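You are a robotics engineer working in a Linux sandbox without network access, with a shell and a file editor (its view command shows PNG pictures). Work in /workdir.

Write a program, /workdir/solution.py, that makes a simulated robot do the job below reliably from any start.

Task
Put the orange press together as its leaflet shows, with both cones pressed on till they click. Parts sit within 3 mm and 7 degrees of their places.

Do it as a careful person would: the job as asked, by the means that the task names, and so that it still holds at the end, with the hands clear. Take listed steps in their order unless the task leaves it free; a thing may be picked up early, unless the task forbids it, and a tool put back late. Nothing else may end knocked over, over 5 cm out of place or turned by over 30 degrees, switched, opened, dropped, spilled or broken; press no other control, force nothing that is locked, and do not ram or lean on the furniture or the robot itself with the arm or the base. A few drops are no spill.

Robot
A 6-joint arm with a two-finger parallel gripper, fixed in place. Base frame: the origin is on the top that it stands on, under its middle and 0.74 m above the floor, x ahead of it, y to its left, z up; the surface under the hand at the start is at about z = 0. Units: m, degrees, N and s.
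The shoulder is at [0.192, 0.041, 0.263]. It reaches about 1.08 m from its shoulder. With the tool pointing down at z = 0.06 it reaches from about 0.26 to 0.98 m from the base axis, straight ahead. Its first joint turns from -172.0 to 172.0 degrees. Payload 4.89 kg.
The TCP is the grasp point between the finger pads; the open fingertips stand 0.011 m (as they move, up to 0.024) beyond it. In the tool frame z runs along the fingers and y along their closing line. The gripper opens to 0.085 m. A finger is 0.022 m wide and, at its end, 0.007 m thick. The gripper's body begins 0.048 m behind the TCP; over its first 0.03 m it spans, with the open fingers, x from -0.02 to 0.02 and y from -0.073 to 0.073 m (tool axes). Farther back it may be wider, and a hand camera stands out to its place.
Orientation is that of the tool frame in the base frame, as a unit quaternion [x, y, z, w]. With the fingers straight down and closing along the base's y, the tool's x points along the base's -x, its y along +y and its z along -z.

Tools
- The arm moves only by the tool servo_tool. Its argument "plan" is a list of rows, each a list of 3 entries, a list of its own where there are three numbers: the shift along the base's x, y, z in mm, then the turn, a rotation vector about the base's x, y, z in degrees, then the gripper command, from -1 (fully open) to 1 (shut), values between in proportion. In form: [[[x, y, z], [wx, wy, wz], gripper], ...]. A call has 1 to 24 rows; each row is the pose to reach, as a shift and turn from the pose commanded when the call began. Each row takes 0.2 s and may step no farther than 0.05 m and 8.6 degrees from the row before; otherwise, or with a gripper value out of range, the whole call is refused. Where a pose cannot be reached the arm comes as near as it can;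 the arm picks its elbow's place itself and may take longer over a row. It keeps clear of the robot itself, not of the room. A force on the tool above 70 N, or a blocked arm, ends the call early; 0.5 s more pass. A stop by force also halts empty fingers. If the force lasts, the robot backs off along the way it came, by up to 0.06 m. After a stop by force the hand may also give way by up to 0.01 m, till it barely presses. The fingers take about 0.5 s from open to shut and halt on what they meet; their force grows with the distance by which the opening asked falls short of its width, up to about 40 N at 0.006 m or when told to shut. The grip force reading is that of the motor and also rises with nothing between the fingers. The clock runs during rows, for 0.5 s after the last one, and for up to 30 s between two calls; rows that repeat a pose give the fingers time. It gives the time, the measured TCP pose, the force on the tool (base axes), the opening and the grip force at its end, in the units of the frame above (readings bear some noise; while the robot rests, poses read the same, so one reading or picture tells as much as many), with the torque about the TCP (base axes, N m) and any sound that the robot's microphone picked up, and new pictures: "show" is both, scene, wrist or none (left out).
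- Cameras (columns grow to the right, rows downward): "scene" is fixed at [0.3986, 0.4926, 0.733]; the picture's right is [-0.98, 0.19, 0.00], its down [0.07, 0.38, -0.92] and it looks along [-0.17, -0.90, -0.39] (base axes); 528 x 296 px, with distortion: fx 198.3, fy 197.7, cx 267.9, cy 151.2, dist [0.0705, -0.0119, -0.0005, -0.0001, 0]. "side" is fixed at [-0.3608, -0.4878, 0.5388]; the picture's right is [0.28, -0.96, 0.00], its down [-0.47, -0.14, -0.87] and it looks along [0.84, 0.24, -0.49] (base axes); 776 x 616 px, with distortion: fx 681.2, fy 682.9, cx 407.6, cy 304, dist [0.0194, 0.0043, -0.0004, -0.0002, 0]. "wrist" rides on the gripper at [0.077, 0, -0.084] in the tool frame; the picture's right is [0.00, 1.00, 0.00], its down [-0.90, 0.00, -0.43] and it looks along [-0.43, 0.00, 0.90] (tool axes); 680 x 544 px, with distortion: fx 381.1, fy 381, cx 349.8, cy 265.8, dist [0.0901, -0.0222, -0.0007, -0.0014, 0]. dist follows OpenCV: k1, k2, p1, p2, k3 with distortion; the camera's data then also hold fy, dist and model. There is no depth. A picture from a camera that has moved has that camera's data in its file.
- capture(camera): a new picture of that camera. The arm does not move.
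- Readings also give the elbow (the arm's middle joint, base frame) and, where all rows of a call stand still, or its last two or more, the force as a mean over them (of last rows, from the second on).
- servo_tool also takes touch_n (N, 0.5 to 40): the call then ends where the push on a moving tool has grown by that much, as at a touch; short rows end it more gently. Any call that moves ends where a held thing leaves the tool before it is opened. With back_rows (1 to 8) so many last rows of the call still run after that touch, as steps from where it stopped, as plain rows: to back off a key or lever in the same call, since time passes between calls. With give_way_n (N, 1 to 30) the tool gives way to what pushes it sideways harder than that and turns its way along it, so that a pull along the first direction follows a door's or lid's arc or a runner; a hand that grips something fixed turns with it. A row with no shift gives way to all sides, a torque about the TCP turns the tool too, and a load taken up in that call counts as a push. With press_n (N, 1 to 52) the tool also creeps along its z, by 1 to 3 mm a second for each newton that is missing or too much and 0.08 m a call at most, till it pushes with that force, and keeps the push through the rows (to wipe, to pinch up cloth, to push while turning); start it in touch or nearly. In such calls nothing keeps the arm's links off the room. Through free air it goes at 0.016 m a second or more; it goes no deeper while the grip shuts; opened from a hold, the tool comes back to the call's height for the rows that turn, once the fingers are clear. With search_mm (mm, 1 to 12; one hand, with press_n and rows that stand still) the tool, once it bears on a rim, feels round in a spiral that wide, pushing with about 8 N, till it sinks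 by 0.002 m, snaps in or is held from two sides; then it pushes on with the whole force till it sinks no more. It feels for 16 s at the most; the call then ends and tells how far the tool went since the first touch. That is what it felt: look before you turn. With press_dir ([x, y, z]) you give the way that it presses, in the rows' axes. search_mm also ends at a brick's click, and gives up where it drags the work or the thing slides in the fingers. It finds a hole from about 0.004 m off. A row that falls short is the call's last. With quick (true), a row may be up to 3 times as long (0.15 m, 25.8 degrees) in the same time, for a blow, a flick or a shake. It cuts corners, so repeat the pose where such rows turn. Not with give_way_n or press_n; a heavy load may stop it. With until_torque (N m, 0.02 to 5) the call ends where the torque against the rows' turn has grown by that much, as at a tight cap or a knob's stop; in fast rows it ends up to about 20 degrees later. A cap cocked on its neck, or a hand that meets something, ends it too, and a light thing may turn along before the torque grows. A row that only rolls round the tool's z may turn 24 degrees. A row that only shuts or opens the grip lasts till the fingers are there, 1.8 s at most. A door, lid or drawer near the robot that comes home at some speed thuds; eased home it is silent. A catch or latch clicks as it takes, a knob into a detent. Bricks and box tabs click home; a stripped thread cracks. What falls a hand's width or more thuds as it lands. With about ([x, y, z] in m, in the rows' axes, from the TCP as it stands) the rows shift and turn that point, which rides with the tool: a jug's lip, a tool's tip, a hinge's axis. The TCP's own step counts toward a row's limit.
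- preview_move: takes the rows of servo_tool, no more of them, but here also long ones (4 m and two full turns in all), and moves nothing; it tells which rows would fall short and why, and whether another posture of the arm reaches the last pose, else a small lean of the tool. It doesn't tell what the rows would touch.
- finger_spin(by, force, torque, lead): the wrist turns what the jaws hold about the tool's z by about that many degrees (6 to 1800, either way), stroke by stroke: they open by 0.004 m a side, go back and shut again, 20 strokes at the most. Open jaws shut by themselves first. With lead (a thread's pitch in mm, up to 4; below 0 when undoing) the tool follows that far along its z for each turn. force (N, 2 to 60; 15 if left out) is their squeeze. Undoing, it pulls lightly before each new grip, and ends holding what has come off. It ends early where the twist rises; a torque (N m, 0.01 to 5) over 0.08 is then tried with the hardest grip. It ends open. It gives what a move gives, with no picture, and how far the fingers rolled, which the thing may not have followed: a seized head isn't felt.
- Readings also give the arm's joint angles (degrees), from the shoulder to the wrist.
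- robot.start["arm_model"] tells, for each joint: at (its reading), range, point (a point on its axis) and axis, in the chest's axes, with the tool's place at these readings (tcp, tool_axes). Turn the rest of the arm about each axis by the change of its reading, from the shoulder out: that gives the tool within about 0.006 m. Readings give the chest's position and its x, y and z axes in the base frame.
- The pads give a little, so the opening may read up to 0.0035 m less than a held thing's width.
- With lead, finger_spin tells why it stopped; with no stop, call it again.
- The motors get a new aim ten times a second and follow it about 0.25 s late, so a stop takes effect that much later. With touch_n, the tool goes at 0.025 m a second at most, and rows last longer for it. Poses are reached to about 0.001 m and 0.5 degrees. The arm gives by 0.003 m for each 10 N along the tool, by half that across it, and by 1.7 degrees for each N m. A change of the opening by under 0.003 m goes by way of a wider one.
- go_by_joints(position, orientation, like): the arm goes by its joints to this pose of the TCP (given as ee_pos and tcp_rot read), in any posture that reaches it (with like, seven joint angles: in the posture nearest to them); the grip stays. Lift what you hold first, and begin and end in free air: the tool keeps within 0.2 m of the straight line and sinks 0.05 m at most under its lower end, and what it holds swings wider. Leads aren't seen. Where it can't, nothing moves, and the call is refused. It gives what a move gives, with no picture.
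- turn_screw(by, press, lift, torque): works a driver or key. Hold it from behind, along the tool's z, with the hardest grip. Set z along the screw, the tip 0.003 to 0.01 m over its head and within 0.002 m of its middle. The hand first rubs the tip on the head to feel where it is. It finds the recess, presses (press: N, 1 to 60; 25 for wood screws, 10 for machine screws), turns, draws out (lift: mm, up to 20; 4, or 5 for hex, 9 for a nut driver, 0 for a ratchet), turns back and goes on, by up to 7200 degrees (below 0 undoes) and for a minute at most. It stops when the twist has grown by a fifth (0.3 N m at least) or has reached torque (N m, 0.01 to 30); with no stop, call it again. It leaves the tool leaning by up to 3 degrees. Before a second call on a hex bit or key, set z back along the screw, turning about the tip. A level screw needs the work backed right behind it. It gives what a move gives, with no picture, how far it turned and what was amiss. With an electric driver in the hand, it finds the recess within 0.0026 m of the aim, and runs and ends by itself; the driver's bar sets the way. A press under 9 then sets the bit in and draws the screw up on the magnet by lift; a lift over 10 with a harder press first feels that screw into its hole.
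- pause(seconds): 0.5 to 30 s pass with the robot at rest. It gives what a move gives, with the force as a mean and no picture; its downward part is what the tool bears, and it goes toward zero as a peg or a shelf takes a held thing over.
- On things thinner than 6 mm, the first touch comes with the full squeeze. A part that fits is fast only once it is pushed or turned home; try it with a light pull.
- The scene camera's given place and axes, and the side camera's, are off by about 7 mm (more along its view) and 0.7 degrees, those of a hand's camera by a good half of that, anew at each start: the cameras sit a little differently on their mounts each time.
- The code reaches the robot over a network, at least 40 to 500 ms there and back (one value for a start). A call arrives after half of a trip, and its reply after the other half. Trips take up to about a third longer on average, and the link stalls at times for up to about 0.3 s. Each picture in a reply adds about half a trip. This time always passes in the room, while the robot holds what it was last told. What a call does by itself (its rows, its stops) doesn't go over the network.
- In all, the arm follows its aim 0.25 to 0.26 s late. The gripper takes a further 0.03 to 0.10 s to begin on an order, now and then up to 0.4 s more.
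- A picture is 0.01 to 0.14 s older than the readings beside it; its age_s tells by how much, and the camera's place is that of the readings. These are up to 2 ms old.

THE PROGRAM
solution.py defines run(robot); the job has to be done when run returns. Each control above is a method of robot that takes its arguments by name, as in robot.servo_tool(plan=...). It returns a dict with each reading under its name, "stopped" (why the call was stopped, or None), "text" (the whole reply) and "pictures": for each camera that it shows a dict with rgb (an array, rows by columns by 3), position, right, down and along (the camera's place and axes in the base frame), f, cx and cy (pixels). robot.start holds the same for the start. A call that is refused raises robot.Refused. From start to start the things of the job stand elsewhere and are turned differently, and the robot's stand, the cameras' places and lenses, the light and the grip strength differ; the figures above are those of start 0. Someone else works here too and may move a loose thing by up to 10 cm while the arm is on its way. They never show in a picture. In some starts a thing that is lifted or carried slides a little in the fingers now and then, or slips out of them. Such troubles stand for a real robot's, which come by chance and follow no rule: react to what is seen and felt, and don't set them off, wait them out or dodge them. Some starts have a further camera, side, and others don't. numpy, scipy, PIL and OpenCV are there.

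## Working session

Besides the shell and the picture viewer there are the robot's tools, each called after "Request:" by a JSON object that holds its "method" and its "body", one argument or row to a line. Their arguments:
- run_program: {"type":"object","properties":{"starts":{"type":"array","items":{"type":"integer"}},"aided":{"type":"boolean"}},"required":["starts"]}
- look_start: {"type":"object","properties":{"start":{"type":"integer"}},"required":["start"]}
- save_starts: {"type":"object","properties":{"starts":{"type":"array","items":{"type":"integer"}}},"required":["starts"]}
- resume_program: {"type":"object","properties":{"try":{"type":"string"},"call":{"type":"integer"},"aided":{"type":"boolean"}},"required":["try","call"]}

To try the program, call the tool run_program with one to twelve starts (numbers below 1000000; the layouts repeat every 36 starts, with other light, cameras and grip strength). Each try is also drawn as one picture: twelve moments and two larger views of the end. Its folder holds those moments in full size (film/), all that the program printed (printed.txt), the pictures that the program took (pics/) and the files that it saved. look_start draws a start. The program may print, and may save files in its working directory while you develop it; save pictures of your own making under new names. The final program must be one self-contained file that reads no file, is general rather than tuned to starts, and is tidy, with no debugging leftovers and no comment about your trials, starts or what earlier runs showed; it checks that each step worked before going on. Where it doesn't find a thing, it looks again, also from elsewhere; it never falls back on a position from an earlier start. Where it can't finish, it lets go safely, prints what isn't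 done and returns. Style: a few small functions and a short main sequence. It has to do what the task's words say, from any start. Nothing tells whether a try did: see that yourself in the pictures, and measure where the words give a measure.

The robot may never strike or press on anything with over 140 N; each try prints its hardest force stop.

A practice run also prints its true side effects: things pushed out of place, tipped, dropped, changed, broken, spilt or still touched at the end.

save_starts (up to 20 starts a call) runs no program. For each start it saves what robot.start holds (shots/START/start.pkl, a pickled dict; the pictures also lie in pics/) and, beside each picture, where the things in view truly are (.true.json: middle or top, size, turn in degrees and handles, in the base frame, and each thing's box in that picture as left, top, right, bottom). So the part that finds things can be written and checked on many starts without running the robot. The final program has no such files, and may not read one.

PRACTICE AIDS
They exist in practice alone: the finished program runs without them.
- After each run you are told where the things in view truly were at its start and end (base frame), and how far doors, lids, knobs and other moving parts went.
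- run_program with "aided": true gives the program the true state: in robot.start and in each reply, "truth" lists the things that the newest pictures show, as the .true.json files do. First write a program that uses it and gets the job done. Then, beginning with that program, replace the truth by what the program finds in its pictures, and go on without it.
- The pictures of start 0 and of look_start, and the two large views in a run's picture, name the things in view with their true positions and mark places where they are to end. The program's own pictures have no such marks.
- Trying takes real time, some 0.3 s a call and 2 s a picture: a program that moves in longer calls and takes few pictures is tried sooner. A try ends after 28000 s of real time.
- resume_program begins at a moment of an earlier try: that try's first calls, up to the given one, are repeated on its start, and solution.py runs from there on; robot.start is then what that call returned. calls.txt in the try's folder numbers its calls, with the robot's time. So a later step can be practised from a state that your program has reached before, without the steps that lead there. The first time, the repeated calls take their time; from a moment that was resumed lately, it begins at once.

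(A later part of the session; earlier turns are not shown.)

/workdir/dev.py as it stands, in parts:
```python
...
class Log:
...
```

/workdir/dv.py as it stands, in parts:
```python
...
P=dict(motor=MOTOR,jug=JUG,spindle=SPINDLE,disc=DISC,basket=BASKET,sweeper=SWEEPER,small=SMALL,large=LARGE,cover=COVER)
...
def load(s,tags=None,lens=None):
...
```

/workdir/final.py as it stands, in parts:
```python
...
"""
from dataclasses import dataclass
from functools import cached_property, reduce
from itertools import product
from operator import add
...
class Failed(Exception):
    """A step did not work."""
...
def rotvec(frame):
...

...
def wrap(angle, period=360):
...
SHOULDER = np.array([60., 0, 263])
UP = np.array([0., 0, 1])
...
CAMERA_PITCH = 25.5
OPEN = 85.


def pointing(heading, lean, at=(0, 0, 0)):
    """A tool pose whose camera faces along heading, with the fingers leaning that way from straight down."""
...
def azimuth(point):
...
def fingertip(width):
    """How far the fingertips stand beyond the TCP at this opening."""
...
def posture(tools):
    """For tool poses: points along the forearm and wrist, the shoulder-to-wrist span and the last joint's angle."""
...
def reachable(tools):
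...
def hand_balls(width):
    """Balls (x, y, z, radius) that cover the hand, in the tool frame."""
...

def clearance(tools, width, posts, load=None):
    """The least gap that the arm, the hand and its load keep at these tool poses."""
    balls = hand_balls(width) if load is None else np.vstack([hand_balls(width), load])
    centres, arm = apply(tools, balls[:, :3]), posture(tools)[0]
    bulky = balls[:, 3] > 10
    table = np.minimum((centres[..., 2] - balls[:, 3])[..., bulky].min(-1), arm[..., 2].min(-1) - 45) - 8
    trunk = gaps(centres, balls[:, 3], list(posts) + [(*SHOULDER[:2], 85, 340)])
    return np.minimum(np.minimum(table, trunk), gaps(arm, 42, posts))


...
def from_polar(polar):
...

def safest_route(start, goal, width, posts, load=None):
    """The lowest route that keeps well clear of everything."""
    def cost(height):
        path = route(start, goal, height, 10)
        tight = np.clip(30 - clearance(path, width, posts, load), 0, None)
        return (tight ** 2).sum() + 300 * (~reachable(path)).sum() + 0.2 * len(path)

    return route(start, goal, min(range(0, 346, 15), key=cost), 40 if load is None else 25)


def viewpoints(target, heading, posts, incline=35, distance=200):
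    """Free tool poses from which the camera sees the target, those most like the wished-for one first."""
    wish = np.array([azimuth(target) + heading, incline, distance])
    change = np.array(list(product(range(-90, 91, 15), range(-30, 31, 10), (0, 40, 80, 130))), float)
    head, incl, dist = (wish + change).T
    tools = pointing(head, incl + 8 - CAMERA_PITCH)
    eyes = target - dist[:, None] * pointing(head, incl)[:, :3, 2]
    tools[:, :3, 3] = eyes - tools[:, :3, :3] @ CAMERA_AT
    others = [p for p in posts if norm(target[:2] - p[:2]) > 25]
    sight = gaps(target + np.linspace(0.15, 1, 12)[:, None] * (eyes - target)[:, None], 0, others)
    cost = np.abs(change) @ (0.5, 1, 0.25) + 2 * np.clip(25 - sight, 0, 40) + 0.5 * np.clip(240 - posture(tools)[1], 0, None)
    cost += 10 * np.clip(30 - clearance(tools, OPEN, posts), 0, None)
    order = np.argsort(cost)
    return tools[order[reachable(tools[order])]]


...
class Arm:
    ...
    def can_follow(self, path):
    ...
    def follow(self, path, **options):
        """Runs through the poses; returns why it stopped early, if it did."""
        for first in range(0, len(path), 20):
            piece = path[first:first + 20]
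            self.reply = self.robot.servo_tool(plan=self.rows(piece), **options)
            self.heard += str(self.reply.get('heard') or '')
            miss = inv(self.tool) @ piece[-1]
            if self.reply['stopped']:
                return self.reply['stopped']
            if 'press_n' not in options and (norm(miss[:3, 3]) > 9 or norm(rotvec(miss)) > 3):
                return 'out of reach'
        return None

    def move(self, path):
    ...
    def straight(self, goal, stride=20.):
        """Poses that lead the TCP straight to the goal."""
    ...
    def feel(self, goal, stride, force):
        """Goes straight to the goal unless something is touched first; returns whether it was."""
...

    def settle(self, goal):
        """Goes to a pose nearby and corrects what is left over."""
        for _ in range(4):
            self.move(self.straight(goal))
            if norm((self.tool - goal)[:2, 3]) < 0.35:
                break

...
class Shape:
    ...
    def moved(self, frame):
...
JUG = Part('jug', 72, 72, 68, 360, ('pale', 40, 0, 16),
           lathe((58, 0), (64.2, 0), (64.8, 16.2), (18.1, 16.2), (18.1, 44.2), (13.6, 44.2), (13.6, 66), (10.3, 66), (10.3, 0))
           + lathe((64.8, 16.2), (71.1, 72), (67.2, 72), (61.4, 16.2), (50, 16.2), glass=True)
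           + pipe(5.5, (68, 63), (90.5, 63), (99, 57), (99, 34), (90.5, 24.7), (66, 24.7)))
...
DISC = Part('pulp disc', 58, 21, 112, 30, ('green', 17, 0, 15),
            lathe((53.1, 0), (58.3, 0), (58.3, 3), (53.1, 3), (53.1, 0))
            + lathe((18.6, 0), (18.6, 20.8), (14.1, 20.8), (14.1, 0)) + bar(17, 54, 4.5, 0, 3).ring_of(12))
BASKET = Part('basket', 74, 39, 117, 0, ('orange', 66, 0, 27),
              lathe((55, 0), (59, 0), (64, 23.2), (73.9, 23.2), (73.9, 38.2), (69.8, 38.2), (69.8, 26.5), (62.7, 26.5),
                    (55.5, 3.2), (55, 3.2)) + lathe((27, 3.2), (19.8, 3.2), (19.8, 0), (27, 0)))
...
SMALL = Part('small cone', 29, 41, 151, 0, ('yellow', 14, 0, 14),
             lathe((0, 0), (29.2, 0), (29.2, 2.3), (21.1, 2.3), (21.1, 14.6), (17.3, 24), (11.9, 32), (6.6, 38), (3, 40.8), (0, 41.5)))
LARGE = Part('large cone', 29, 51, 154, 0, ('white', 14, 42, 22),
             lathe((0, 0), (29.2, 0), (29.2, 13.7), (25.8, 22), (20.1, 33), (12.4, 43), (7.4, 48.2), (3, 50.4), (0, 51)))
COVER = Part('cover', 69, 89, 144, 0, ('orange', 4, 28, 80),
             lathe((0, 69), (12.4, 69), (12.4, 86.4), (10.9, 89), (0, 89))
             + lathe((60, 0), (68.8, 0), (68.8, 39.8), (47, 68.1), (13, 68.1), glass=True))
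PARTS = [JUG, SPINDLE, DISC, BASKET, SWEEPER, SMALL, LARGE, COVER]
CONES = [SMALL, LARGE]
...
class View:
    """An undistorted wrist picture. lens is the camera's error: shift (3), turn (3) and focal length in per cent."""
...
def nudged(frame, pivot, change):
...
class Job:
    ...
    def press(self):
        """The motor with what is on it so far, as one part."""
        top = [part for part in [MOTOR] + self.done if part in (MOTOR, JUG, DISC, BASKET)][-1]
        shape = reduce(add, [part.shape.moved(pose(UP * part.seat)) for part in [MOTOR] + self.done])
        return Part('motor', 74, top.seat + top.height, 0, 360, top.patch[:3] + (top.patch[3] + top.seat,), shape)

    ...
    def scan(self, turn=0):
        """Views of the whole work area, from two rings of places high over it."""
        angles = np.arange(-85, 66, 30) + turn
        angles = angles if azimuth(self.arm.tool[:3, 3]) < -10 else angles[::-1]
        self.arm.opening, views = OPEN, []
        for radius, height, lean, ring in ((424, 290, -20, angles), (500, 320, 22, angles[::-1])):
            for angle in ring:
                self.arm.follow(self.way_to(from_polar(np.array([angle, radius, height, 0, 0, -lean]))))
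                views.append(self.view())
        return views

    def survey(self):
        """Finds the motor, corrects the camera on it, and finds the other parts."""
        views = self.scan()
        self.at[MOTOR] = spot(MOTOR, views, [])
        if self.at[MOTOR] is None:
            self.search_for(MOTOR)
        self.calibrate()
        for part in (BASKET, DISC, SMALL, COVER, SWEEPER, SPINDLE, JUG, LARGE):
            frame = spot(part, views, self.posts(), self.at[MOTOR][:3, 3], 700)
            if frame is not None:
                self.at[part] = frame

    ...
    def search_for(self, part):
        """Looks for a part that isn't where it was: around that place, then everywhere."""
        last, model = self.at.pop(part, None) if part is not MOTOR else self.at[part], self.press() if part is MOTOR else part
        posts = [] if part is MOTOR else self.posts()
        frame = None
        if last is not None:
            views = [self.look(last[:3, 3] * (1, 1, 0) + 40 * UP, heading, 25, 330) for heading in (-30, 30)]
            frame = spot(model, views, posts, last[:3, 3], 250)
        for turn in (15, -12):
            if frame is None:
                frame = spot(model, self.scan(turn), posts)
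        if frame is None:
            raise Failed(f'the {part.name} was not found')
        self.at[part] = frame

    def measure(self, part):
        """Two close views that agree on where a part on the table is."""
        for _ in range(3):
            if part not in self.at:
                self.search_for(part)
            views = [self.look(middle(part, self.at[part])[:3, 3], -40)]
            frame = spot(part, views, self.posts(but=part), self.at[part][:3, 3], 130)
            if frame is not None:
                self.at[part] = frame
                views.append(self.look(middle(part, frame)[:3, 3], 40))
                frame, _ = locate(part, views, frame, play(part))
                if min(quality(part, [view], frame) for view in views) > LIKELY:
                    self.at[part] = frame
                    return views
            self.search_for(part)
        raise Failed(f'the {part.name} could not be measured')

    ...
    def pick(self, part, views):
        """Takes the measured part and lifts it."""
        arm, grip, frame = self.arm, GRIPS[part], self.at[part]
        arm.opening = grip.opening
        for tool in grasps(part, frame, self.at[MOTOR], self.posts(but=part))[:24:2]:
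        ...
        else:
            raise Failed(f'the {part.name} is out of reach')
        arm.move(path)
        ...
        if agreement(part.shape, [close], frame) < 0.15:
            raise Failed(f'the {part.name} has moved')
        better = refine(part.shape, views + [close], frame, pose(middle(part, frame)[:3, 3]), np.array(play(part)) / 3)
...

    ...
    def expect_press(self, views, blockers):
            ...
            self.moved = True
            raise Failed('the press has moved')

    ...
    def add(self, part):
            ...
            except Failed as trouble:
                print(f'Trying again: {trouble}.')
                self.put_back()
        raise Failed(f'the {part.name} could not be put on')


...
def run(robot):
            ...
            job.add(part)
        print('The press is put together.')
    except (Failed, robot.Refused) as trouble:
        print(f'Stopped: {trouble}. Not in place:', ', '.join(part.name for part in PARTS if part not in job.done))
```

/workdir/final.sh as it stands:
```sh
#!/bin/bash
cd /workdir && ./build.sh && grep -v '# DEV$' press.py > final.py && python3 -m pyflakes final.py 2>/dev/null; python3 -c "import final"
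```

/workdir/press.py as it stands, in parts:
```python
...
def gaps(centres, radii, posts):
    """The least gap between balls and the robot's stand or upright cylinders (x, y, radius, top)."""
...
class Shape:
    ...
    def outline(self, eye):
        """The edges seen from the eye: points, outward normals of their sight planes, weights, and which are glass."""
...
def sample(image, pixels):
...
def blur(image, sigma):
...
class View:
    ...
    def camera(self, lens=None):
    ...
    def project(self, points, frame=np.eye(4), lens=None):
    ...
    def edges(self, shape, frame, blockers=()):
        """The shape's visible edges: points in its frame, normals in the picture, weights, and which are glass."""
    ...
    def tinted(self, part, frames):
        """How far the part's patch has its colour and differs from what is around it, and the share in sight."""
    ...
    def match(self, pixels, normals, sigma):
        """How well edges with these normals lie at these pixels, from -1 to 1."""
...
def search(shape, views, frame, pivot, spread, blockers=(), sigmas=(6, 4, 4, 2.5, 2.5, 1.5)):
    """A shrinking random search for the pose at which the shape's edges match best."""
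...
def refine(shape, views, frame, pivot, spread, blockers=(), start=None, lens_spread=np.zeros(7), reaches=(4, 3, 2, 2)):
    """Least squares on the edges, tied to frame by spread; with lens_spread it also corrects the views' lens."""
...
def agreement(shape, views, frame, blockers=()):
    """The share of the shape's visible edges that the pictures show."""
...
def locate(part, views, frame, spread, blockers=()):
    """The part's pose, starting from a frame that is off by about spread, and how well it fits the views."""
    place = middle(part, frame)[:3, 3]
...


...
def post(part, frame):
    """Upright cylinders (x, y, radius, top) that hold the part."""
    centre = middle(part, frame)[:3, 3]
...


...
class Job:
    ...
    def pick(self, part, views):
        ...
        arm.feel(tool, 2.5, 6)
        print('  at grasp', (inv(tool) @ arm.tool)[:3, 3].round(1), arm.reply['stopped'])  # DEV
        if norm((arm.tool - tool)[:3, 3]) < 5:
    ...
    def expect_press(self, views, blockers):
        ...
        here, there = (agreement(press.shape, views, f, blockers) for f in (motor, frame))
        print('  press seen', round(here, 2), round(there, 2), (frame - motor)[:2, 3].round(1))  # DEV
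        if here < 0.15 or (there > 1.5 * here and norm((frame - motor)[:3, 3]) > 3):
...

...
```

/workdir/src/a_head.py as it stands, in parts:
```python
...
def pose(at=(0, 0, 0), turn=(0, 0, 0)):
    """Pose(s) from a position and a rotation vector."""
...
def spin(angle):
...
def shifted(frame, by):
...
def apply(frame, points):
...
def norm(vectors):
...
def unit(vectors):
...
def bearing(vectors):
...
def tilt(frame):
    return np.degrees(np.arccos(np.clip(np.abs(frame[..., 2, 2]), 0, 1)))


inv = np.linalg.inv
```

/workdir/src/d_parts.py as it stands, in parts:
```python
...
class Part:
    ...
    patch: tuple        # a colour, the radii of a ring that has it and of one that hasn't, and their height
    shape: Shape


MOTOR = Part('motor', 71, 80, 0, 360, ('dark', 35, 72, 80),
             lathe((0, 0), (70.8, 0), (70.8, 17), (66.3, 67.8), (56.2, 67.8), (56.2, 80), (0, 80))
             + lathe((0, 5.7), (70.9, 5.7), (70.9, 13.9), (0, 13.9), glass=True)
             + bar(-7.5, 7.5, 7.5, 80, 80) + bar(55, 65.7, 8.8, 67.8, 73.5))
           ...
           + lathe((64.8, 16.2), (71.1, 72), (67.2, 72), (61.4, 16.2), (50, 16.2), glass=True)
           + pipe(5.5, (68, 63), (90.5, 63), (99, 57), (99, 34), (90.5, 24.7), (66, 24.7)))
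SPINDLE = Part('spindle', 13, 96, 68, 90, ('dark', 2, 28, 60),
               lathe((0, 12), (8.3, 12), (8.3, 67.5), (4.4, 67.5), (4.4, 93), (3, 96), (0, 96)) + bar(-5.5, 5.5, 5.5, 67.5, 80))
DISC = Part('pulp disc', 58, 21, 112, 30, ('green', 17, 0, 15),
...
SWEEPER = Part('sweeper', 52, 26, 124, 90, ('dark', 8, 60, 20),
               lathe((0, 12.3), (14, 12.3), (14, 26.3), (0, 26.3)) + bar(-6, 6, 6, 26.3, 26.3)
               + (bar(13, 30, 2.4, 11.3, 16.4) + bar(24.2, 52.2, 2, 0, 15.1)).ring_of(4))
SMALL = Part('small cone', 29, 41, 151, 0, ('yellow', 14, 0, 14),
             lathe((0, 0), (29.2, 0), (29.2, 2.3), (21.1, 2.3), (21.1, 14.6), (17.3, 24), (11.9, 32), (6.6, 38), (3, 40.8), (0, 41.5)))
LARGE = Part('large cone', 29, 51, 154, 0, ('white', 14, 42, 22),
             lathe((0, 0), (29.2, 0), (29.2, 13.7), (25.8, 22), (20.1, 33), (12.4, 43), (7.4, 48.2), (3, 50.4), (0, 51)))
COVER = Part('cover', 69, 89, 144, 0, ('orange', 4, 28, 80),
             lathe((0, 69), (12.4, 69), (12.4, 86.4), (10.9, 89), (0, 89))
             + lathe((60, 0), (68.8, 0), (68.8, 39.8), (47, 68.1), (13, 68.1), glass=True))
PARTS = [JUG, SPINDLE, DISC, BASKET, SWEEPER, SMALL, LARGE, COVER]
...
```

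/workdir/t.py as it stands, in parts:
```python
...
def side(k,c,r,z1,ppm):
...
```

```bash
cd /workdir; cp -r src old/src_v1; python3 - <<'E'
s=open('src/d_parts.py').read()
s=s.replace("""    shape: Shape
""","""    shape: Shape
    bulk: tuple = ()    # cylinders (x, radius, top) that hold it, where one would be too coarse
    topple: float = 0   # the tilt at which it lies when it has fallen over
""")
s=s.replace("(90.5, 24.7), (66, 24.7)))","(90.5, 24.7), (66, 24.7)),\n           bulk=((0, 72, 72), (88, 18, 69)))")
s=s.replace("SPINDLE = Part('spindle', 13,","SPINDLE = Part('spindle', 9,")
s=s.replace("+ bar(-5.5, 5.5, 5.5, 67.5, 80))","+ bar(-5.5, 5.5, 5.5, 67.5, 80),\n               topple=90)")
s=s.replace("(3, 40.8), (0, 41.5)))","(3, 40.8), (0, 41.5)),\n             topple=119)")
s=s.replace("(3, 50.4), (0, 51)))","(3, 50.4), (0, 51)),\n             topple=117)")
s=s.replace("(13, 68.1), glass=True))","(13, 68.1), glass=True),\n             bulk=((0, 69, 52), (0, 58, 69), (0, 13, 89)))")
open('src/d_parts.py','w').write(s)
E
cat > src/g_find.py <<'E'


# ---------------------------------------------------------------- finding the parts

GRID = 5
LIKELY, SURE = 0.27, 0.42       # qualities of fit
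STANDING = pose(4 * UP)


def stances(part, highest):
    """The ways in which a part may have come to rest at the origin: upright at some height, or on its side."""
    upright = [shifted(STANDING, UP * height) for height in np.arange(0, max(highest, 30), 14)]
    lying = pose(turn=(0, part.topple, 0)) @ pose(-UP * part.patch[3])
    lying = shifted(lying, UP * (4 - apply(lying, part.shape.edges[:, 0])[:, 2].min()))
    return upright + [lying] * (part.topple > 0)


def sweep(part, stance, view, places):
    """Per place: how well the part, resting there, matches the view, and how much of it is in sight."""
    eye = view.camera()[:3, 3]
    frames = pose(places) @ spin(bearing(eye - places))
    tint, sight = view.tinted(part, frames @ stance)
    score, rings = np.zeros(len(places)), norm((places - eye)[:, :2]) // 50
    yaws = np.arange(0, 360 if tilt(stance) > 45 else 90 if part is SWEEPER else 1, 10)
    for ring, turn in product(np.unique(rings[tint * sight > 0.3]), spin(yaws) @ stance):
        here = np.flatnonzero((rings == ring) & (tint * sight > 0.3))
        points, normals, weights, _ = part.shape.outline(apply(inv(turn), np.array([[50 * ring + 25, 0, eye[2]]]))[0])
        some, turned = np.linspace(0, len(points) - 1, 70).astype(int), frames[here] @ turn
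        across = unit(normals[some] @ np.swapaxes(turned[:, :3, :3], 1, 2) @ view.camera()[:3, :2])
        pixels = view.project(points[some], turned)
        seen = sample(view.free, pixels) @ weights[some] + 0.1 * weights[some].sum()
        score[here] = np.maximum(score[here], view.match(pixels, across, 2.5) @ weights[some] / seen * tint[here])
    return score, sight * 500 / np.maximum(norm(places - eye), 300)


def likelihood(part, stance, views, places, allowed):
    """Per place of a grid: how well the views agree that the part rests there."""
    total, weight = np.zeros(allowed.shape), np.full(allowed.shape, 0.4)
    for view in views:
        pixels = view.project(places + apply(stance, UP[None] * part.patch[3]))
        here = allowed & (sample(cv2.dilate(view.free, np.ones((41, 41))), pixels) > 0)
        score, sight = np.zeros((2,) + allowed.shape)
        if here.any():
            score[here], sight[here] = sweep(part, stance, view, places[here])
        total += cv2.dilate(score, np.ones((3, 3))) * sight
        weight += sight
    return blur(total / weight, 0.7)


def guesses(part, views, near, within, taken=(), ways=(STANDING,)):
    """Rough poses of the part, the likeliest first, near a point and outside the taken places."""
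    steps = np.arange(-within, within + 1, GRID)
    x, y = np.meshgrid(steps + near[0], steps + near[1])
    places = np.dstack([x, y, 0 * x])
    allowed = (np.hypot(x - near[0], y - near[1]) < within) & (x > -250)
    allowed &= gaps(places[..., None, :], 0.6 * part.radius, taken) > 0
    scores = np.array([likelihood(part, stance, views, places, allowed) for stance in ways])
    for _ in range(3 if len(ways) == 1 else 6):
        way, *cell = np.unravel_index(np.argmax(scores), scores.shape)
        if scores.max() > 0.08:
            place = places[tuple(cell)]
            scores[way, norm(places - place) < 30] = 0
            yield best_of(part, views, pose(place) @ spin(np.arange(0, 360 if tilt(ways[way]) > 45 else 1, 6)) @ ways[way])


def middle(part, frame):
    return frame @ pose(UP * part.height / 2)


def best_of(part, views, frames, blockers=()):
    """The frame at which the part's edges match best."""
    scores = np.zeros(len(frames))
    for view, (k, frame) in product(views, enumerate(frames)):
        points, normals, weights, _ = view.edges(part.shape, frame, blockers)
        if len(points):
            scores[k] += view.match(view.project(points, frame), normals, 2.5) @ weights
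    return frames[np.argmax(scores)]


def best_yaw(part, views, frame, blockers=()):
    return best_of(part, views, frame @ spin(np.arange(0, part.period or 1, 6 if part.period > 30 else 3)), blockers)


def quality(part, views, frame, blockers=()):
    tints = np.array([view.tinted(part, frame) for view in views])
    colour = 1.25 * tints.prod(1).sum() / max(tints[:, 1].sum(), 0.9)
    return agreement(part.shape, views, frame, blockers) * min(1, colour)


def play(part):
    """How far off a rough pose of the part may be, along and about its own axes."""
    lean = 0 if part.name == MOTOR.name else 2 if part is SPINDLE else 5
    return np.array([6, 6, 4, lean, lean, 6 * (part.period > 0)])


def locate(part, views, frame, spread, blockers=()):
    """The part's pose, starting from a frame that is off by about spread, and how well it fits the views."""
    pivot = middle(part, frame)
    views = sorted(views, key=lambda v: norm((v.camera() - pivot)[:3, 3]) / (v.tinted(part, frame)[1] + 0.01))[:3]
    views = [v for v in views if v.tinted(part, frame)[1] > 0.3] or views[:1]
    if part.period in (30, 90):
        frame = best_yaw(part, views, frame, blockers)
    rough = best_yaw(part, views, search(part.shape, views, frame, pivot, spread, blockers), blockers)
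    start = search(part.shape, views, rough, middle(part, rough), spread / 2, blockers, sigmas=(2.5, 2.5, 1.5))
    frame = refine(part.shape, views, rough, middle(part, rough), spread, blockers, start)
    return frame, quality(part, views, frame, blockers)


def spot(part, views, rough_poses, blockers=(), slack=1.):
    """The pose, fitted from one of the rough ones, that the views bear out best, or None."""
    best, top = None, LIKELY
    for rough in rough_poses:
        frame, fit = locate(part, views, rough, slack * play(part), blockers)
        print('   spot', part.name, rough[:3, 3].round(), frame[:3, 3].round(1), round(tilt(frame), 1), round(fit, 2))  # DEV
        if fit > top:
            best, top = frame, fit
        if top > SURE:
            break
    return best


def post(part, frame):
    """Upright cylinders (x, y, radius, top) that hold the part."""
    lean, posts = np.radians(tilt(frame)), []
    for offset, radius, height in part.bulk or [(0, part.radius, part.height)]:
        x, y, z = apply(frame, np.array([[offset, 0, height / 2]]))[0]
        posts.append((x, y, radius + height / 2 * np.sin(lean), z + height / 2 * abs(np.cos(lean)) + radius * np.sin(lean)))
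    return posts
E
sed -i 's/return np.degrees(np.arccos(np.clip(np.abs(frame\[..., 2, 2\]), 0, 1)))/return np.degrees(np.arccos(np.clip(frame[..., 2, 2], -1, 1)))/' src/a_head.py; grep -n "tilt(" src/*.py | grep -v DEV; cat t5.py both.sh
```

```text
src/a_head.py:63:def tilt(frame):
src/g_find.py:24:    yaws = np.arange(0, 360 if tilt(stance) > 45 else 90 if part is SWEEPER else 1, 10)
src/g_find.py:63:            yield best_of(part, views, pose(place) @ spin(np.arange(0, 360 if tilt(ways[way]) > 45 else 1, 6)) @ ways[way])
src/g_find.py:124:    lean, posts = np.radians(tilt(frame)), []
src/i_job.py:232:        return (fit > LIKELY and norm(miss[:3, 3]) < 2.5 and tilt(miss) < 4
from dv import *
import sys
fits=pickle.load(open('fits.pkl','rb')); ims=[]
for s in map(int,sys.argv[2:]):
    V=load(s,['scan']); out=[]; t=time.time(); posts=[]
    for n in 'motor basket disc small cover sweeper spindle jug large'.split():
        p=P[n]; c=candidates(p,V,posts,count=3); T=fits[s,n][0][:2,3] if (s,n)!=(14,'jug') else np.array([748,-258])
        r=[locate(p,V,q) for q in c]; d=[norm(f[:2,3]-T) for f,q in r]; k=[i for i in range(len(d)) if d[i]<20]
        o=[r[i][1] for i in range(len(d)) if d[i]>=20]
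        out.append(f"{n[:3]} "+(f"#{k[0]}{'!' if max(o+[0])>r[k[0]][1] else ''} {r[k[0]][1]:.2f}/{max(o+[0]):.2f} {d[k[0]]:2.0f}" if k else 'MISS'))
        best=max(r,key=lambda x:x[1]); posts+=post(p,best[0])
        for (f,q),dd in zip(r,d):
            if dd>20 and (not k or q>0.55*r[k[0]][1]):
                v=max(V,key=lambda v:np.prod(v.tinted(p,f))); im=overlay(v,p.shape,f,size=240,pad=30); cv2.putText(im,f'{s} {n} {q:.2f}',(3,14),0,.5,(0,0,255)); ims.append(im)
    print(s,' | '.join(out),round(time.time()-t),flush=True)
pickle.dump(ims,open(sys.argv[1],'wb'))
export OMP_NUM_THREADS=1 OPENBLAS_NUM_THREADS=1; python3 $1 i1.pkl 0 2 4 5 9 14 > o1.txt 2>&1 & python3 $1 i2.pkl 18 20 23 27 29 35 > o2.txt 2>&1; wait; cat o1.txt o2.txt
python3 -c "
import pickle; from sheet import sheet
ims=pickle.load(open('i1.pkl','rb'))+pickle.load(open('i2.pkl','rb'))
if ims: sheet(ims[:32],min(8,1920//ims[0].shape[1]),ims[0].shape[1],'a.png')
print(len(ims))"
```

```bash
cd /workdir; python3 - <<'E'
s=open('src/b_arm.py').read()
s=s.replace('''def clearance(tools, width, posts, load=None):
    """The least gap that the arm, the hand and its load keep at these tool poses."""
    balls = hand_balls(width) if load is None else np.vstack([hand_balls(width), load])
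''','''def clearance(tools, balls, posts):
    """The least gap that the arm and these balls on the tool keep at the tool poses."""
''')
s=s.replace('''def safest_route(start, goal, width, posts, load=None):''','''def safest_route(start, goal, balls, posts, stride):''')
s=s.replace("clearance(path, width, posts, load)","clearance(path, balls, posts)").replace("40 if load is None else 25)","stride)")
s=s.replace("clearance(tools, OPEN, posts)","clearance(tools, hand_balls(OPEN), posts)")
s=s.replace('''            miss = inv(self.tool) @ piece[-1]
''','''            miss = inv(self.tool) @ piece[-1]
            if self.opening == 0 and self.width < EMPTY:
                raise Failed('the fingers are empty')
''')
s=s.replace("OPEN = 85.\n","OPEN, EMPTY = 85., 1.5      # the widest opening, and one that holds nothing\n")
s=s.replace('''    def settle(self, goal):''','''    def wriggle(self):
        """Feels around, pressing lightly downward, until what the hand holds sinks in."""
        self.follow([self.tool] * 2, press_n=8, search_mm=5, press_dir=[0, 0, -1])

    def settle(self, goal):''')
open('src/b_arm.py','w').write(s)
E
cat > src/h_grasp.py <<'E'


# ---------------------------------------------------------------- grasps

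@dataclass
class Grip:
    height: float       # of the fingertips on the part
    width: float
    opening: float
    offset: float = 0   # from the part's axis, along the closing line
    square: bool = False


GRIPS = {JUG: Grip(47, 26.5, 50), SPINDLE: Grip(69.5, 11, 36, square=True), DISC: Grip(5.5, 36, 60),
         BASKET: Grip(28.5, 3.8, 22, offset=71.8), SWEEPER: Grip(17.5, 28, 50), SMALL: Grip(4, 41.5, 62),
         LARGE: Grip(2.5, 57.7, 78), COVER: Grip(72, 25, 50)}


def seat(part, motor):
    return motor @ pose(UP * part.seat)


def awkwardness(tools):
    """A cost that is low where the camera is on the robot's side of the hand and the arm is well within its reach."""
    span = posture(tools)[1]
    yaw = wrap(bearing(tools[..., :3, 1]) - 90 - azimuth(tools[..., :3, 3]))
    return (yaw / 30) ** 2 + 0.3 * np.clip(235 - span, 0, None) + 0.2 * np.clip(span - 790, 0, None) + 1000 * ~reachable(tools)


def tightness(room):
    return 2 * np.clip(18 - room, 0, None) + 1000 * (room < 2)


def placings(part, held, motor, posts):
    """Tool poses that seat the part, held at this pose in the tool frame, and their costs."""
    tools = seat(part, motor) @ spin(np.arange(0, 360, part.period or 30)) @ inv(held)[..., None, :, :]
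    balls = hand_balls(GRIPS[part].width)
    return tools, awkwardness(tools) + tightness(clearance(tools, balls[balls[:, 3] > 20], posts))


def grasps(part, frame, motor, posts, tried):
    """Tool poses that take the part so that it can be seated, the best first; those like the tried ones come late."""
    grip = GRIPS[part]
    leans = np.arange(-70, 71, 5) if tilt(frame) > 45 else (0, 10, 20, 25, 30, 35, 40, -10, -20, -30, -40)
    yaw, lean, deep, side = np.array(list(product(range(0, 360, 15), leans, (0, 1), {-grip.offset, grip.offset}))).T
    tips = np.c_[deep * np.clip(lean / 5, -6, 6), side, grip.height + 11 * np.abs(np.sin(np.radians(lean)))]
    local = spin(yaw) @ pointing(0, lean, tips) @ pose(-UP * fingertip(grip.width))
    tools = frame @ local
    cost = 0.6 * np.abs(lean) + 5 * (1 - deep) + 0.5 * grip.square * np.abs(wrap(yaw, 90))
    cost += awkwardness(tools) + placings(part, inv(local), motor, posts)[1].min(-1) + 1000 * ~reachable(hover(part, tools))
    cost += sum(20 * (norm(rotvec(tools @ inv(tool))) < 25) for tool in tried)
    around = [(x, y, r, min(top, frame[2, 3]) if norm(frame[:2, 3] - (x, y)) < r else top) for x, y, r, top in posts]
    cost += tightness(clearance(np.array([tools, hover(part, tools)]), hand_balls(grip.opening), around).min(0))
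    corners = np.array([(x, y * (grip.width / 2 + 7), fingertip(grip.width)) for x in (-11, 11) for y in (-1, 1)])
    floor = apply(frame, part.shape.edges[:, 0])[:, 2].min()
    cost += 30 * np.clip(floor + 1 - apply(tools, corners)[..., 2].min(-1), 0, None)
    order = np.argsort(cost)
    print('   grasp', yaw[order[0]], lean[order[0]], deep[order[0]], 'cost', cost[order[0]].round(1))  # DEV
    return tools[order[cost[order] < 1000]]


def hover(part, tools):
    """The tool drawn back until its fingertips are clear of the part."""
    return tools @ pose(-UP * (part.height - GRIPS[part].height + 20))


def load_balls(part, held):
    """Balls that stand for the held part, in the tool frame."""
    ring = spin(np.arange(0, 360, 30))[:, :3, 0] * (part.radius - 8)
    points = [ring + 8 * UP, ring + UP * min(part.height - 8, 64), [(0, 0, 8), (97 * (part is JUG), 0, 27)]]
    return np.c_[apply(held, np.vstack(points)), np.full(26, 8)]


def squeezed(part, held):
    """Where the closing fingers leave a part that stood at this pose in the tool frame."""
    grip = GRIPS[part]
    contact = apply(held, UP[None] * (grip.height + 5))[0]
    if grip.offset:
        return shifted(held, (0, np.sign(contact[1]) * grip.offset - contact[1], 0))
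    level = np.degrees(np.cross(held[:3, 2], unit(held[:3, 2] * (1, 0, 1))))
    held = nudged(held, pose(contact), np.r_[0, -contact[1], 0, level])
    return held @ spin(grip.square * wrap(bearing(held[1, :2]), 90))


def in_hand(part, view, held):
    """The part's pose in the tool frame, as gripped or else as it has slid since, and how well that fits."""
    frame, pivot = view.tool @ held, view.tool @ pose(UP * 18)
    firm, loose = (1, 0.5, 1, 1.5, 2, 2), np.array([5, 1, 5, 8 if part is BASKET else 2, 8, 4])
    fits = [refine(part.shape, [view], frame, pivot, firm),
            refine(part.shape, [view], frame, pivot, loose, start=search(part.shape, [view], frame, pivot, loose))]
    scores = [agreement(part.shape, [view], fit) for fit in fits]
    for f, q in zip(fits, scores): d = inv(pivot) @ f @ inv(frame) @ pivot; print('   in hand', d[:3, 3].round(1), rotvec(d).round(1), round(q, 2))  # DEV
    best = int(scores[1] > scores[0] + 0.05)
    return inv(view.tool) @ fits[best], scores[best]
E
cat > src/i_job.py <<'E'


# ---------------------------------------------------------------- the work area

class Bench:
    """Keeps track of where things are, by looking."""

    def __init__(self, arm):
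        self.arm, self.lens = arm, np.zeros(7)
        self.at = {}            # the poses of the motor and of the loose parts
        self.done = []          # the parts that are in place
        self.holder = []        # the spindle's holder, as a post

    def posts(self, but=None):
        placed = {part: seat(part, self.at[MOTOR]) for part in self.done}
        return self.holder + [p for part, frame in {**self.at, **placed}.items() if part is not but for p in post(part, frame)]

    def press(self):
        """The motor with what is on it so far, as one part."""
        top = [part for part in [MOTOR] + self.done if part in (MOTOR, JUG, DISC, BASKET)][-1]
        shape = reduce(add, [part.shape.moved(pose(UP * part.seat)) for part in [MOTOR] + self.done])
        return replace(MOTOR, shape=shape, patch=top.patch[:3] + (top.patch[3] + top.seat,))

    def way_to(self, goal, load=()):
        balls = np.array([*hand_balls(max(self.arm.width, self.arm.opening)), *load])
        return safest_route(self.arm.tool, goal, balls, self.posts(), 25 if len(load) else 40)

    def view(self):
        picture = self.arm.picture()
        return View(picture, self.arm.tool, self.arm.width, self.lens)

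    def look(self, target, heading, incline=35, distance=200):
        self.arm.opening = OPEN
        for goal in viewpoints(target, heading, self.posts(), incline, distance)[:30:3]:
            path = self.way_to(goal)
            if self.arm.can_follow(path):
                self.arm.move(path)
                break
        return self.view()

    def scan(self, turn=0):
        """Views of the whole work area, from two rings of places high over it."""
        angles = np.arange(-85, 66, 30) + turn
        angles = angles if azimuth(self.arm.tool[:3, 3]) < -10 else angles[::-1]
        self.arm.opening, views = OPEN, []
        for radius, height, lean, ring in ((424, 290, -20, angles), (500, 320, 22, angles[::-1])):
            for angle in ring:
                self.arm.follow(self.way_to(from_polar(np.array([angle, radius, height, 0, 0, -lean]))))
                views.append(self.view())
        return views

    def survey(self):
        """Finds the motor, corrects the camera on it, and finds the other parts."""
        views = self.scan()
        self.note(MOTOR, spot(MOTOR, views, guesses(MOTOR, views, SHOULDER, 1100)))
        self.measure_press()
        for part in (BASKET, DISC, SMALL, COVER, SWEEPER, SPINDLE, JUG, LARGE):
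            self.note(part, spot(part, views, guesses(part, views, self.at[MOTOR][:3, 3], 700, self.posts())))

    def note(self, part, frame):
        if frame is not None:
            self.at[part] = frame
        return frame is not None

    def search_for(self, part, ruled_out):
        """Looks for a part that isn't where it was: around and below that place, then everywhere."""
        model, blockers = (self.press(), []) if part is MOTOR else (part, [(self.press().shape, self.at[MOTOR])])
        if part in self.at:
            last = self.at[part][:3, 3]
            views = [self.look(last * (1, 1, 0) + 40 * UP, heading, 25, 330) for heading in (-40, 40)]
            if self.note(part, spot(model, views, guesses(model, views, last, 220, ruled_out, stances(model, last[2])), blockers, 1.4)):
                return
        taken = ruled_out + ([] if part is MOTOR else self.posts(but=part))
        for turn in (15, -12):
            views = self.scan(turn)
            if self.note(part, spot(model, views, guesses(model, views, SHOULDER, 1100, taken, stances(model, 0)), blockers)):
                return
        raise Failed(f'the {part.name} was not found')

    def sightings(self, part):
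        """Yields where the part is thought to be, and after each disappointment looks for it anew."""
        ruled_out = []
        if part in self.at:
            yield self.at[part]
        for _ in range(3):
            self.search_for(part, ruled_out)
            yield self.at[part]
            ruled_out += [(*middle(part, self.at[part])[:2, 3], 10, 300)]
        raise Failed(f'the {part.name} could not be measured')

    def measure_press(self):
        """Measures the press from four sides; while the motor is bare, this also corrects the camera."""
        press, lens_spread = self.press(), np.array([4, 4, 10, 0.5, 0.5, 0.5, 0.3]) * (not self.done)
        for rough in self.sightings(MOTOR):
            target, lens = apply(rough, UP[None] * (press.patch[3] - 10))[0], self.lens.copy()
            views = [self.look(target, *how) for how in ((-80, 25), (-30, 50, 280), (0, 15), (80, 25))]
            frame = spot(press, views[-1:], chain([rough], guesses(press, views[-1:], target, 140)))
            if frame is not None:
                frame = shifted(frame, -UP * frame[2, 3])
                for reaches in ((14, 14, 10, 8, 6, 4), (6, 4, 3, 2, 2))[bool(self.done):]:
                    frame = refine(press.shape, views, best_yaw(press, views, frame), pose(frame[:3, 3]), (8, 8, 0, 0, 0, 5),
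                                   lens_spread=lens_spread, reaches=reaches)
                print('lens', self.lens.round(2), frame[:3, 3].round(1), bearing(frame[:3, 0]).round(1), np.round([agreement(press.shape, [view], frame) for view in views], 2))  # DEV
                if min(agreement(press.shape, [view], frame) for view in views) > LIKELY:
                    self.at[MOTOR] = frame
                    return
            self.lens[:] = lens

    def measure(self, part, slack=1.):
        """Returns two close views that agree on where the part is."""
        blockers = [(self.press().shape, self.at[MOTOR])]
        for rough in self.sightings(part):
            views = [self.look(middle(part, rough)[:3, 3], heading) for heading in (-40, 40)]
            frame = spot(part, views, [rough], blockers, slack)
            if frame is not None: print('  measured', frame[:3, 3].round(1), round(tilt(frame), 1), bearing(frame[:3, 0]).round(1), np.round([quality(part, [v], frame, blockers) for v in views], 2))  # DEV
            if self.note(part, frame) and min(agreement(part.shape, [view], frame, blockers) for view in views) > 0.8 * LIKELY:
                return views

    def shows_press(self, view, blockers):
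        """Whether the view shows the press where it was."""
        press, motor = self.press().shape, self.at[MOTOR]
        frame = search(press, [view], motor, pose(motor[:3, 3]), np.array([6, 6, 0, 0, 0, 4]), blockers)
        here, there = (agreement(press, [view], f, blockers) for f in (motor, frame))
        print('  press seen', round(here, 2), round(there, 2), (frame - motor)[:2, 3].round(1))  # DEV
        return here > 0.15 and (there < 1.5 * here or norm((frame - motor)[:3, 3]) < 3)

    def seated(self, part):
        """Whether the part, as last measured, is in its place; a cone may still stand a little proud."""
        miss = inv(seat(part, self.at[MOTOR])) @ self.at[part]
        turn = wrap(bearing(miss[:3, 0]), part.period or 1)
        if norm(miss[:2, 3]) < 40: print('  check', miss[:3, 3].round(1), round(tilt(miss), 1), turn.round(1))  # DEV
        return norm(miss[:3, 3]) < (7 if part in CONES else 3) and max(tilt(miss), abs(turn)) < 7


# ---------------------------------------------------------------- fitting one part

class Fitting:
    def __init__(self, bench, part):
        self.bench, self.arm, self.part, self.grip = bench, bench.arm, part, GRIPS[part]
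        self.held = None        # the part's pose in the tool frame while the hand has it
        self.origin = None      # where it was taken from
        self.tried = []         # the grasps so far
        self.press_moved = False

    def approach(self, views):
        """Brings the open hand over the part and checks on it from there; returns the grasp and the part's pose."""
        arm, bench, part, frame = self.arm, self.bench, self.part, self.bench.at[self.part]
        arm.opening = self.grip.opening
        for tool in grasps(part, frame, bench.at[MOTOR], bench.posts(but=part), self.tried)[:36:3]:
            path = bench.way_to(hover(part, tool))
            if arm.can_follow([*path, tool]):
                break
        else:
            raise Failed(f'the {part.name} is out of reach')
        arm.move(path)
        close, blockers = bench.view(), [(bench.press().shape, bench.at[MOTOR])]
        print('  hover', round(agreement(part.shape, [close], frame, blockers), 2))  # DEV
        if agreement(part.shape, [close], frame, blockers) < 0.18:
            raise Failed(f'the {part.name} has moved')
        better = refine(part.shape, views + [close], frame, middle(part, frame), play(part) / 3, blockers)
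        print('  refit', (better - frame)[:3, 3].round(1), round(tilt(better), 1))  # DEV
        return better @ inv(frame) @ tool, better

    def pick(self, views):
        """Takes the measured part and lifts it."""
        arm, bench, part = self.arm, self.bench, self.part
        tool, frame = self.approach(views)
        self.tried.append(tool)
        arm.settle(hover(part, tool))
        arm.feel(tool, 2.5, 6)
        print('  at grasp', (inv(tool) @ arm.tool)[:3, 3].round(1), arm.reply['stopped'])  # DEV
        if norm((arm.tool - tool)[:3, 3]) > 4:
            raise Failed(f'something is in the way of the fingers at the {part.name}')
        arm.grip(0)
        print('  width', arm.width)  # DEV
        if abs(arm.width - self.grip.width) > 2.5:
            raise Failed(f'the {part.name} was not gripped well')
        self.held, self.origin = squeezed(part, inv(arm.tool) @ frame), frame
        del bench.at[part]
        if part is SPINDLE and not bench.holder:
            bench.holder = [(*frame[:2, 3], 13, frame[2, 3] + 24)]
        arm.move(arm.straight(shifted(arm.tool, UP * (45 if part is SPINDLE else 25)), 6))

    def seating(self, steady):
        """The tool pose that seats the held part (if steady, with little turning), and how far above it the part is clear."""
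        bench = self.bench
        tools, costs = placings(self.part, self.held, bench.at[MOTOR], bench.posts())
        tool = tools[np.argmin(costs + steady * norm(rotvec(tools @ inv(self.arm.tool))))]
        return tool, max(part.seat + part.height for part in [MOTOR] + bench.done) - self.part.seat

    def carry(self, goal):
        self.arm.move(self.bench.way_to(goal, load_balls(self.part, self.held)))

    def sight(self):
        """Checks, over the press, how the part lies in the fingers and that the press is still there."""
        view = self.bench.view()
        held, fit = in_hand(self.part, view, self.held)
        if fit < 0.8 * LIKELY:
            raise Failed(f'the {self.part.name} has shifted in the fingers')
        self.held = held
        self.press_moved = not self.bench.shows_press(view, [(self.part.shape, view.tool @ held)])
        if self.press_moved:
            raise Failed('the press has moved')

    def lower(self, tool):
        """Lowers the part until it rests; returns whether that is in its seat."""
        arm = self.arm
        touched = arm.feel(shifted(tool, -5 * UP), 1.2, 6)
        print('  lowered', (arm.tool - tool)[:3, 3].round(1), touched, arm.heard, arm.width)  # DEV
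        if touched and (arm.tool - tool)[2, 3] > 5 and 'snap' not in arm.heard:
            arm.wriggle()
            print('  wriggled', (arm.tool - tool)[:3, 3].round(1), arm.reply['stopped'], arm.heard, arm.width)  # DEV
            touched = arm.feel(shifted(arm.tool, UP * ((tool - arm.tool)[2, 3] - 5)), 1.2, 4)
            print('  lowered', (arm.tool - tool)[:3, 3].round(1), touched, arm.heard, arm.width)  # DEV
        if self.part in CONES and 'snap' not in arm.heard and (arm.tool - tool)[2, 3] < 7:
            touched = arm.feel(shifted(arm.tool, -10 * UP), 0.7, 14)
            print('  pressed', (arm.tool - tool)[:3, 3].round(1), touched, arm.heard, arm.width)  # DEV
        return 'snap' in arm.heard or (touched and (arm.tool - tool)[2, 3] < 5)

    def place(self):
        """Carries the held part over the press, lowers it home and lets go."""
        arm, (tool, clear) = self.arm, self.seating(False)
        self.carry(shifted(tool, UP * (clear + 28)))
        for _ in range(3):
            self.sight()
            tool, clear = self.seating(True)
            arm.settle(shifted(tool, UP * (clear + 10)))
            if self.lower(tool):
                return self.release()
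            arm.move(arm.straight(shifted(arm.tool, UP * (clear + 28 + (tool - arm.tool)[2, 3])), 6))
        raise Failed(f'the {self.part.name} did not go in')

    def release(self):
        """Opens the fingers and draws back."""
        arm = self.arm
        if self.held is not None:
            self.bench.at[self.part], self.held = arm.tool @ self.held, None
        arm.grip(max(self.grip.opening, arm.opening))
        arm.follow(arm.straight(shifted(hover(self.part, arm.tool), 10 * UP), 10))

    def let_go(self):
        """Frees the hand; a part that is still in it goes back to where it was taken from."""
        with suppress(Failed):
            if self.held is not None and self.arm.width > EMPTY:
                tool = self.origin @ inv(self.held)
                self.carry(shifted(tool, 45 * UP))
                self.arm.feel(shifted(tool, -15 * UP), 2, 5)
        self.release()

    def click(self):
        """Presses on the cone's tip with the fingers together."""
        arm, tip = self.arm, apply(seat(self.part, self.bench.at[MOTOR]), UP[None] * self.part.height)[0]
        tool = pointing(azimuth(tip), 0, tip + UP * fingertip(0))
        arm.opening = 1
        arm.move(self.bench.way_to(shifted(tool, 30 * UP)))
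        arm.feel(shifted(tool, -12 * UP), 1, 25)
        print('  clicked', (arm.tool - tool)[:3, 3].round(1), arm.heard)  # DEV
        arm.move(arm.straight(shifted(tool, 30 * UP)))

    def complete(self):
        """Works on the part until a look shows it in its place, and a cone has clicked."""
        bench, part = self.bench, self.part
        self.arm.heard, pressed, slack = '', False, 1
        for _ in range(12):
            try:
                if self.press_moved:
                    bench.measure_press()
                    self.press_moved = False
                views, slack = bench.measure(part, slack), 1
                if not bench.seated(part):
                    self.pick(views)
                    self.place()
                elif part in CONES and 'snap' not in self.arm.heard and not pressed:
                    self.click()
                    pressed = True
                else:
                    del bench.at[part]
                    return bench.done.append(part)
                slack = 0.5
            except Failed as trouble:
                print(f'Trying again: {trouble}.')
                self.let_go()
        raise Failed(f'the {part.name} could not be put on')


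def run(robot):
    bench = Bench(Arm(robot))
    try:
        bench.survey()
        for part in PARTS:
            print('==', part.name, bench.arm.reply['time'])  # DEV
            robot.tag = part.name  # DEV
            Fitting(bench, part).complete()
        print('The press is put together.')
    except (Failed, robot.Refused) as trouble:
        print(f'Stopped: {trouble}. Not in place:', ', '.join(part.name for part in PARTS if part not in bench.done))
    bench.arm.opening = OPEN
    bench.arm.follow(bench.way_to(from_polar(np.array([azimuth(bench.arm.tool[:3, 3]), 380, 340, 0, 0, 0]))))
E
python3 - <<'E'
s=open('/workdir/src/a_head.py').read()
s=s.replace("from dataclasses import dataclass\n","from contextlib import suppress\nfrom dataclasses import dataclass, replace\n").replace("import product","import chain, product")
open('/workdir/src/a_head.py','w').write(s)
E
./final.sh; wc -l final.py
cat > t6.py <<'E'
from dv import *
import sys,io,contextlib
fits=pickle.load(open('fits.pkl','rb'))
for s in map(int,sys.argv[2:]):
    V=load(s,['scan']); out=[]; t=time.time(); posts=[]
    for n in 'motor basket disc small cover sweeper spindle jug large'.split():
        p=P[n]; T=fits[s,n][0][:2,3] if (s,n)!=(14,'jug') else np.array([748,-258])
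        with contextlib.redirect_stdout(io.StringIO()) as o:
            f=spot(p,V,guesses(p,V,SHOULDER if n=='motor' else fits[s,'motor'][0][:3,3],1100 if n=='motor' else 700,posts))
        qs=[l.split()[-1] for l in o.getvalue().splitlines()]
        out.append(f"{n[:3]} "+('MISS' if f is None else f"{norm(f[:2,3]-T):.0f}")+' '+'/'.join(qs))
        if f is not None: posts+=post(p,f)
    print(s,' | '.join(out),round(time.time()-t),flush=True)
pickle.dump([],open(sys.argv[1],'wb'))
E
bash both.sh t6.py
```

```text
1116 final.py
0 mot 0 0.55 | bas 0 0.57 | dis 2 0.44 | sma 0 0.58 | cov 0 0.39 | swe 2 0.43 | spi 1 0.44 | jug 1 0.43 | lar 5 0.53 21
2 mot 1 0.5 | bas 0 0.54 | dis 5 0.4/0.41/0.4 | sma 1 0.52 | cov 0 0.43 | swe 2 0.46 | spi 2 0.44 | jug 1 0.38/0.22/0.15 | lar 2 0.58 26
4 mot 1 0.55 | bas 0 0.54 | dis 1 0.43 | sma 1 0.54 | cov 0 0.41/0.19 | swe 1 0.49 | spi 1 0.47 | jug 1 0.42 | lar 1 0.53 23
5 mot 0 0.56 | bas 1 0.58 | dis 3 0.46 | sma 1 0.54 | cov 0 0.49 | swe 2 0.52 | spi 1 0.47 | jug 0 0.45 | lar 7 0.54 25
9 mot 0 0.58 | bas 1 0.53 | dis 2 0.49 | sma 0 0.6 | cov 1 0.42 | swe 1 0.51 | spi 1 0.47 | jug 1 0.43 | lar 1 0.63 26
14 mot 0 0.56 | bas 1 0.56 | dis 1 0.43 | sma 0 0.55 | cov 0 0.43 | swe 1 0.49 | spi 2 0.46 | jug 1 0.43 | lar 1 0.66 18
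18 mot 1 0.55 | bas 0 0.53 | dis 2 0.44 | sma 0 0.55 | cov 0 0.47 | swe 2 0.48 | spi 2 0.5 | jug 1 0.45 | lar 5 0.45 20
20 mot 0 0.53 | bas 0 0.5 | dis 3 0.43 | sma 0 0.43 | cov 1 0.39/0.2 | swe 1 0.45 | spi 1 0.42/0.15/0.13 | jug 1 0.36/0.19/0.19 | lar 1 0.61 26
23 mot 0 0.55 | bas 0 0.54 | dis 2 0.47 | sma 0 0.53 | cov 0 0.49 | swe 2 0.45 | spi 1 0.44 | jug 1 0.43 | lar 1 0.48 23
27 mot 0 0.53 | bas 0 0.52 | dis 0 0.41/0.41/0.41 | sma 1 0.52 | cov 0 0.41/0.0/0.0 | swe 0 0.48 | spi 3 0.47 | jug 2 0.4/0.19/0.2 | lar 6 0.53 30
29 mot 1 0.54 | bas 2 0.5 | dis 1 0.52 | sma 3 0.51 | cov 3 0.51 | swe 1 0.53 | spi 3 0.43 | jug 6 0.33/0.13/0.13 | lar 1 0.62 28
35 mot 0 0.58 | bas 0 0.55 | dis 1 0.46 | sma 0 0.6 | cov 1 0.53 | swe 0 0.53 | spi 2 0.44 | jug 1 0.51 | lar 1 0.63 18
0
```

```bash
cd /workdir; cat > chaos.py <<'E'
"""Practice only: injects faults into press.Fitting."""
import numpy as np, press
from press import *
def install(faults, seed):
    rng=np.random.default_rng(seed); F=press.Fitting; place,seating=F.place,F.seating
    def drop(s):
        s.arm.grip(s.grip.width+14); s.arm.move(s.arm.straight(shifted(hover(s.part,s.arm.tool),UP*15),10)) if s.low else None; s.arm.grip(0) if not s.low else None
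        if s.low: s.arm.grip(0)
    def myplace(s):
        todo=faults.get(s.part.name,[]); f=todo.pop(0) if todo else None; arm=s.arm; s.err=np.zeros(3); s.low=False
        if f: print('FAULT',f)
        if f=='topple':
            s.low=True
            d=rng.uniform(0,360); t=arm.tool
            best=None
            for k in range(200):
                at=t[:3,3]*(1,1,0)+np.r_[rng.uniform(-70,70,2),(135 if s.part is SPINDLE else 75)]
                ang=rng.choice([-1,1])*(25 if s.part is SPINDLE else 80)
                g=pose(at)@spin(rng.uniform(-60,60))@pose(turn=rotvec(t))@pose(turn=(0,ang,0))
                c=clearance(g,np.vstack([hand_balls(60),load_balls(s.part,s.held)]),s.bench.posts())
                if reachable(g) and (best is None or c>best[0]): best=c,g
            print('room',best[0]); s.carry(best[1]); drop(s)
        if f=='late':
            tool,clear=s.seating(False); a=rng.uniform(0,6.3); r=rng.uniform(8,45); print('off',round(r))
            s.carry(shifted(tool,UP*(clear+28)+r*np.array([np.cos(a),np.sin(a),0]))); drop(s)
        if f=='high':
            tool,clear=s.seating(False); s.carry(shifted(tool,UP*(clear+28))); arm.settle(shifted(tool,UP*(clear+10))); arm.feel(shifted(tool,UP*12),2,2); drop(s)
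        if f=='press':
            a=rng.uniform(0,6.3); r=rng.uniform(20,70); print('off',round(r)); m=s.bench.at[MOTOR]
            s.bench.at[MOTOR]=shifted(m@spin(rng.uniform(-20,20)),r*np.array([np.cos(a),np.sin(a),0]))
        if isinstance(f,(int,float)):
            a=rng.uniform(0,6.3); s.err=f*np.array([np.cos(a),np.sin(a),0])
        return place(s)
    def myseating(s,steady):
        t,c=seating(s,steady); return shifted(t,getattr(s,'err',0*UP)),c
    F.place,F.seating=myplace,myseating
E
cat > devrun.py <<'E'
import sys; sys.path.insert(0,'/workdir')
import os; os.environ['OMP_NUM_THREADS']=os.environ['OPENBLAS_NUM_THREADS']='1'
import dev, press, chaos, numpy as np, traceback, time, json, re
def run(robot):
    so=sys.stdout; sys.stdout=open('out.txt','w',buffering=1); np.set_printoptions(suppress=True,linewidth=200); t=time.time()
    s=re.findall(r'start(\d+)',os.getcwd())[-1]; faults=json.load(open('/workdir/faults.json')).get(s)
    if faults: chaos.install(faults,int(s))
    try: press.run(dev.Log(robot))
    except Exception: traceback.print_exc(file=sys.stdout); print(traceback.format_exc().splitlines()[-1],file=so)
    print('real',round(time.time()-t),'cpu',round(time.process_time()))
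E
cat > faults.json <<'E'
{"16": {"jug":[4],"spindle":[4],"pulp disc":[4],"basket":[4],"sweeper":[4],"small cone":[4],"large cone":[4],"cover":[4]},
 "22": {"spindle":["topple"],"small cone":["topple"],"large cone":["topple"]},
 "24": {"jug":["press"],"pulp disc":["press"],"small cone":["high"],"large cone":["high"],"cover":["press"]},
 "25": {"jug":["late"],"pulp disc":["late"],"basket":["late"],"sweeper":["late"],"cover":["late"]}}
E
cp devrun.py solution.py
```

```text
(no output)
```

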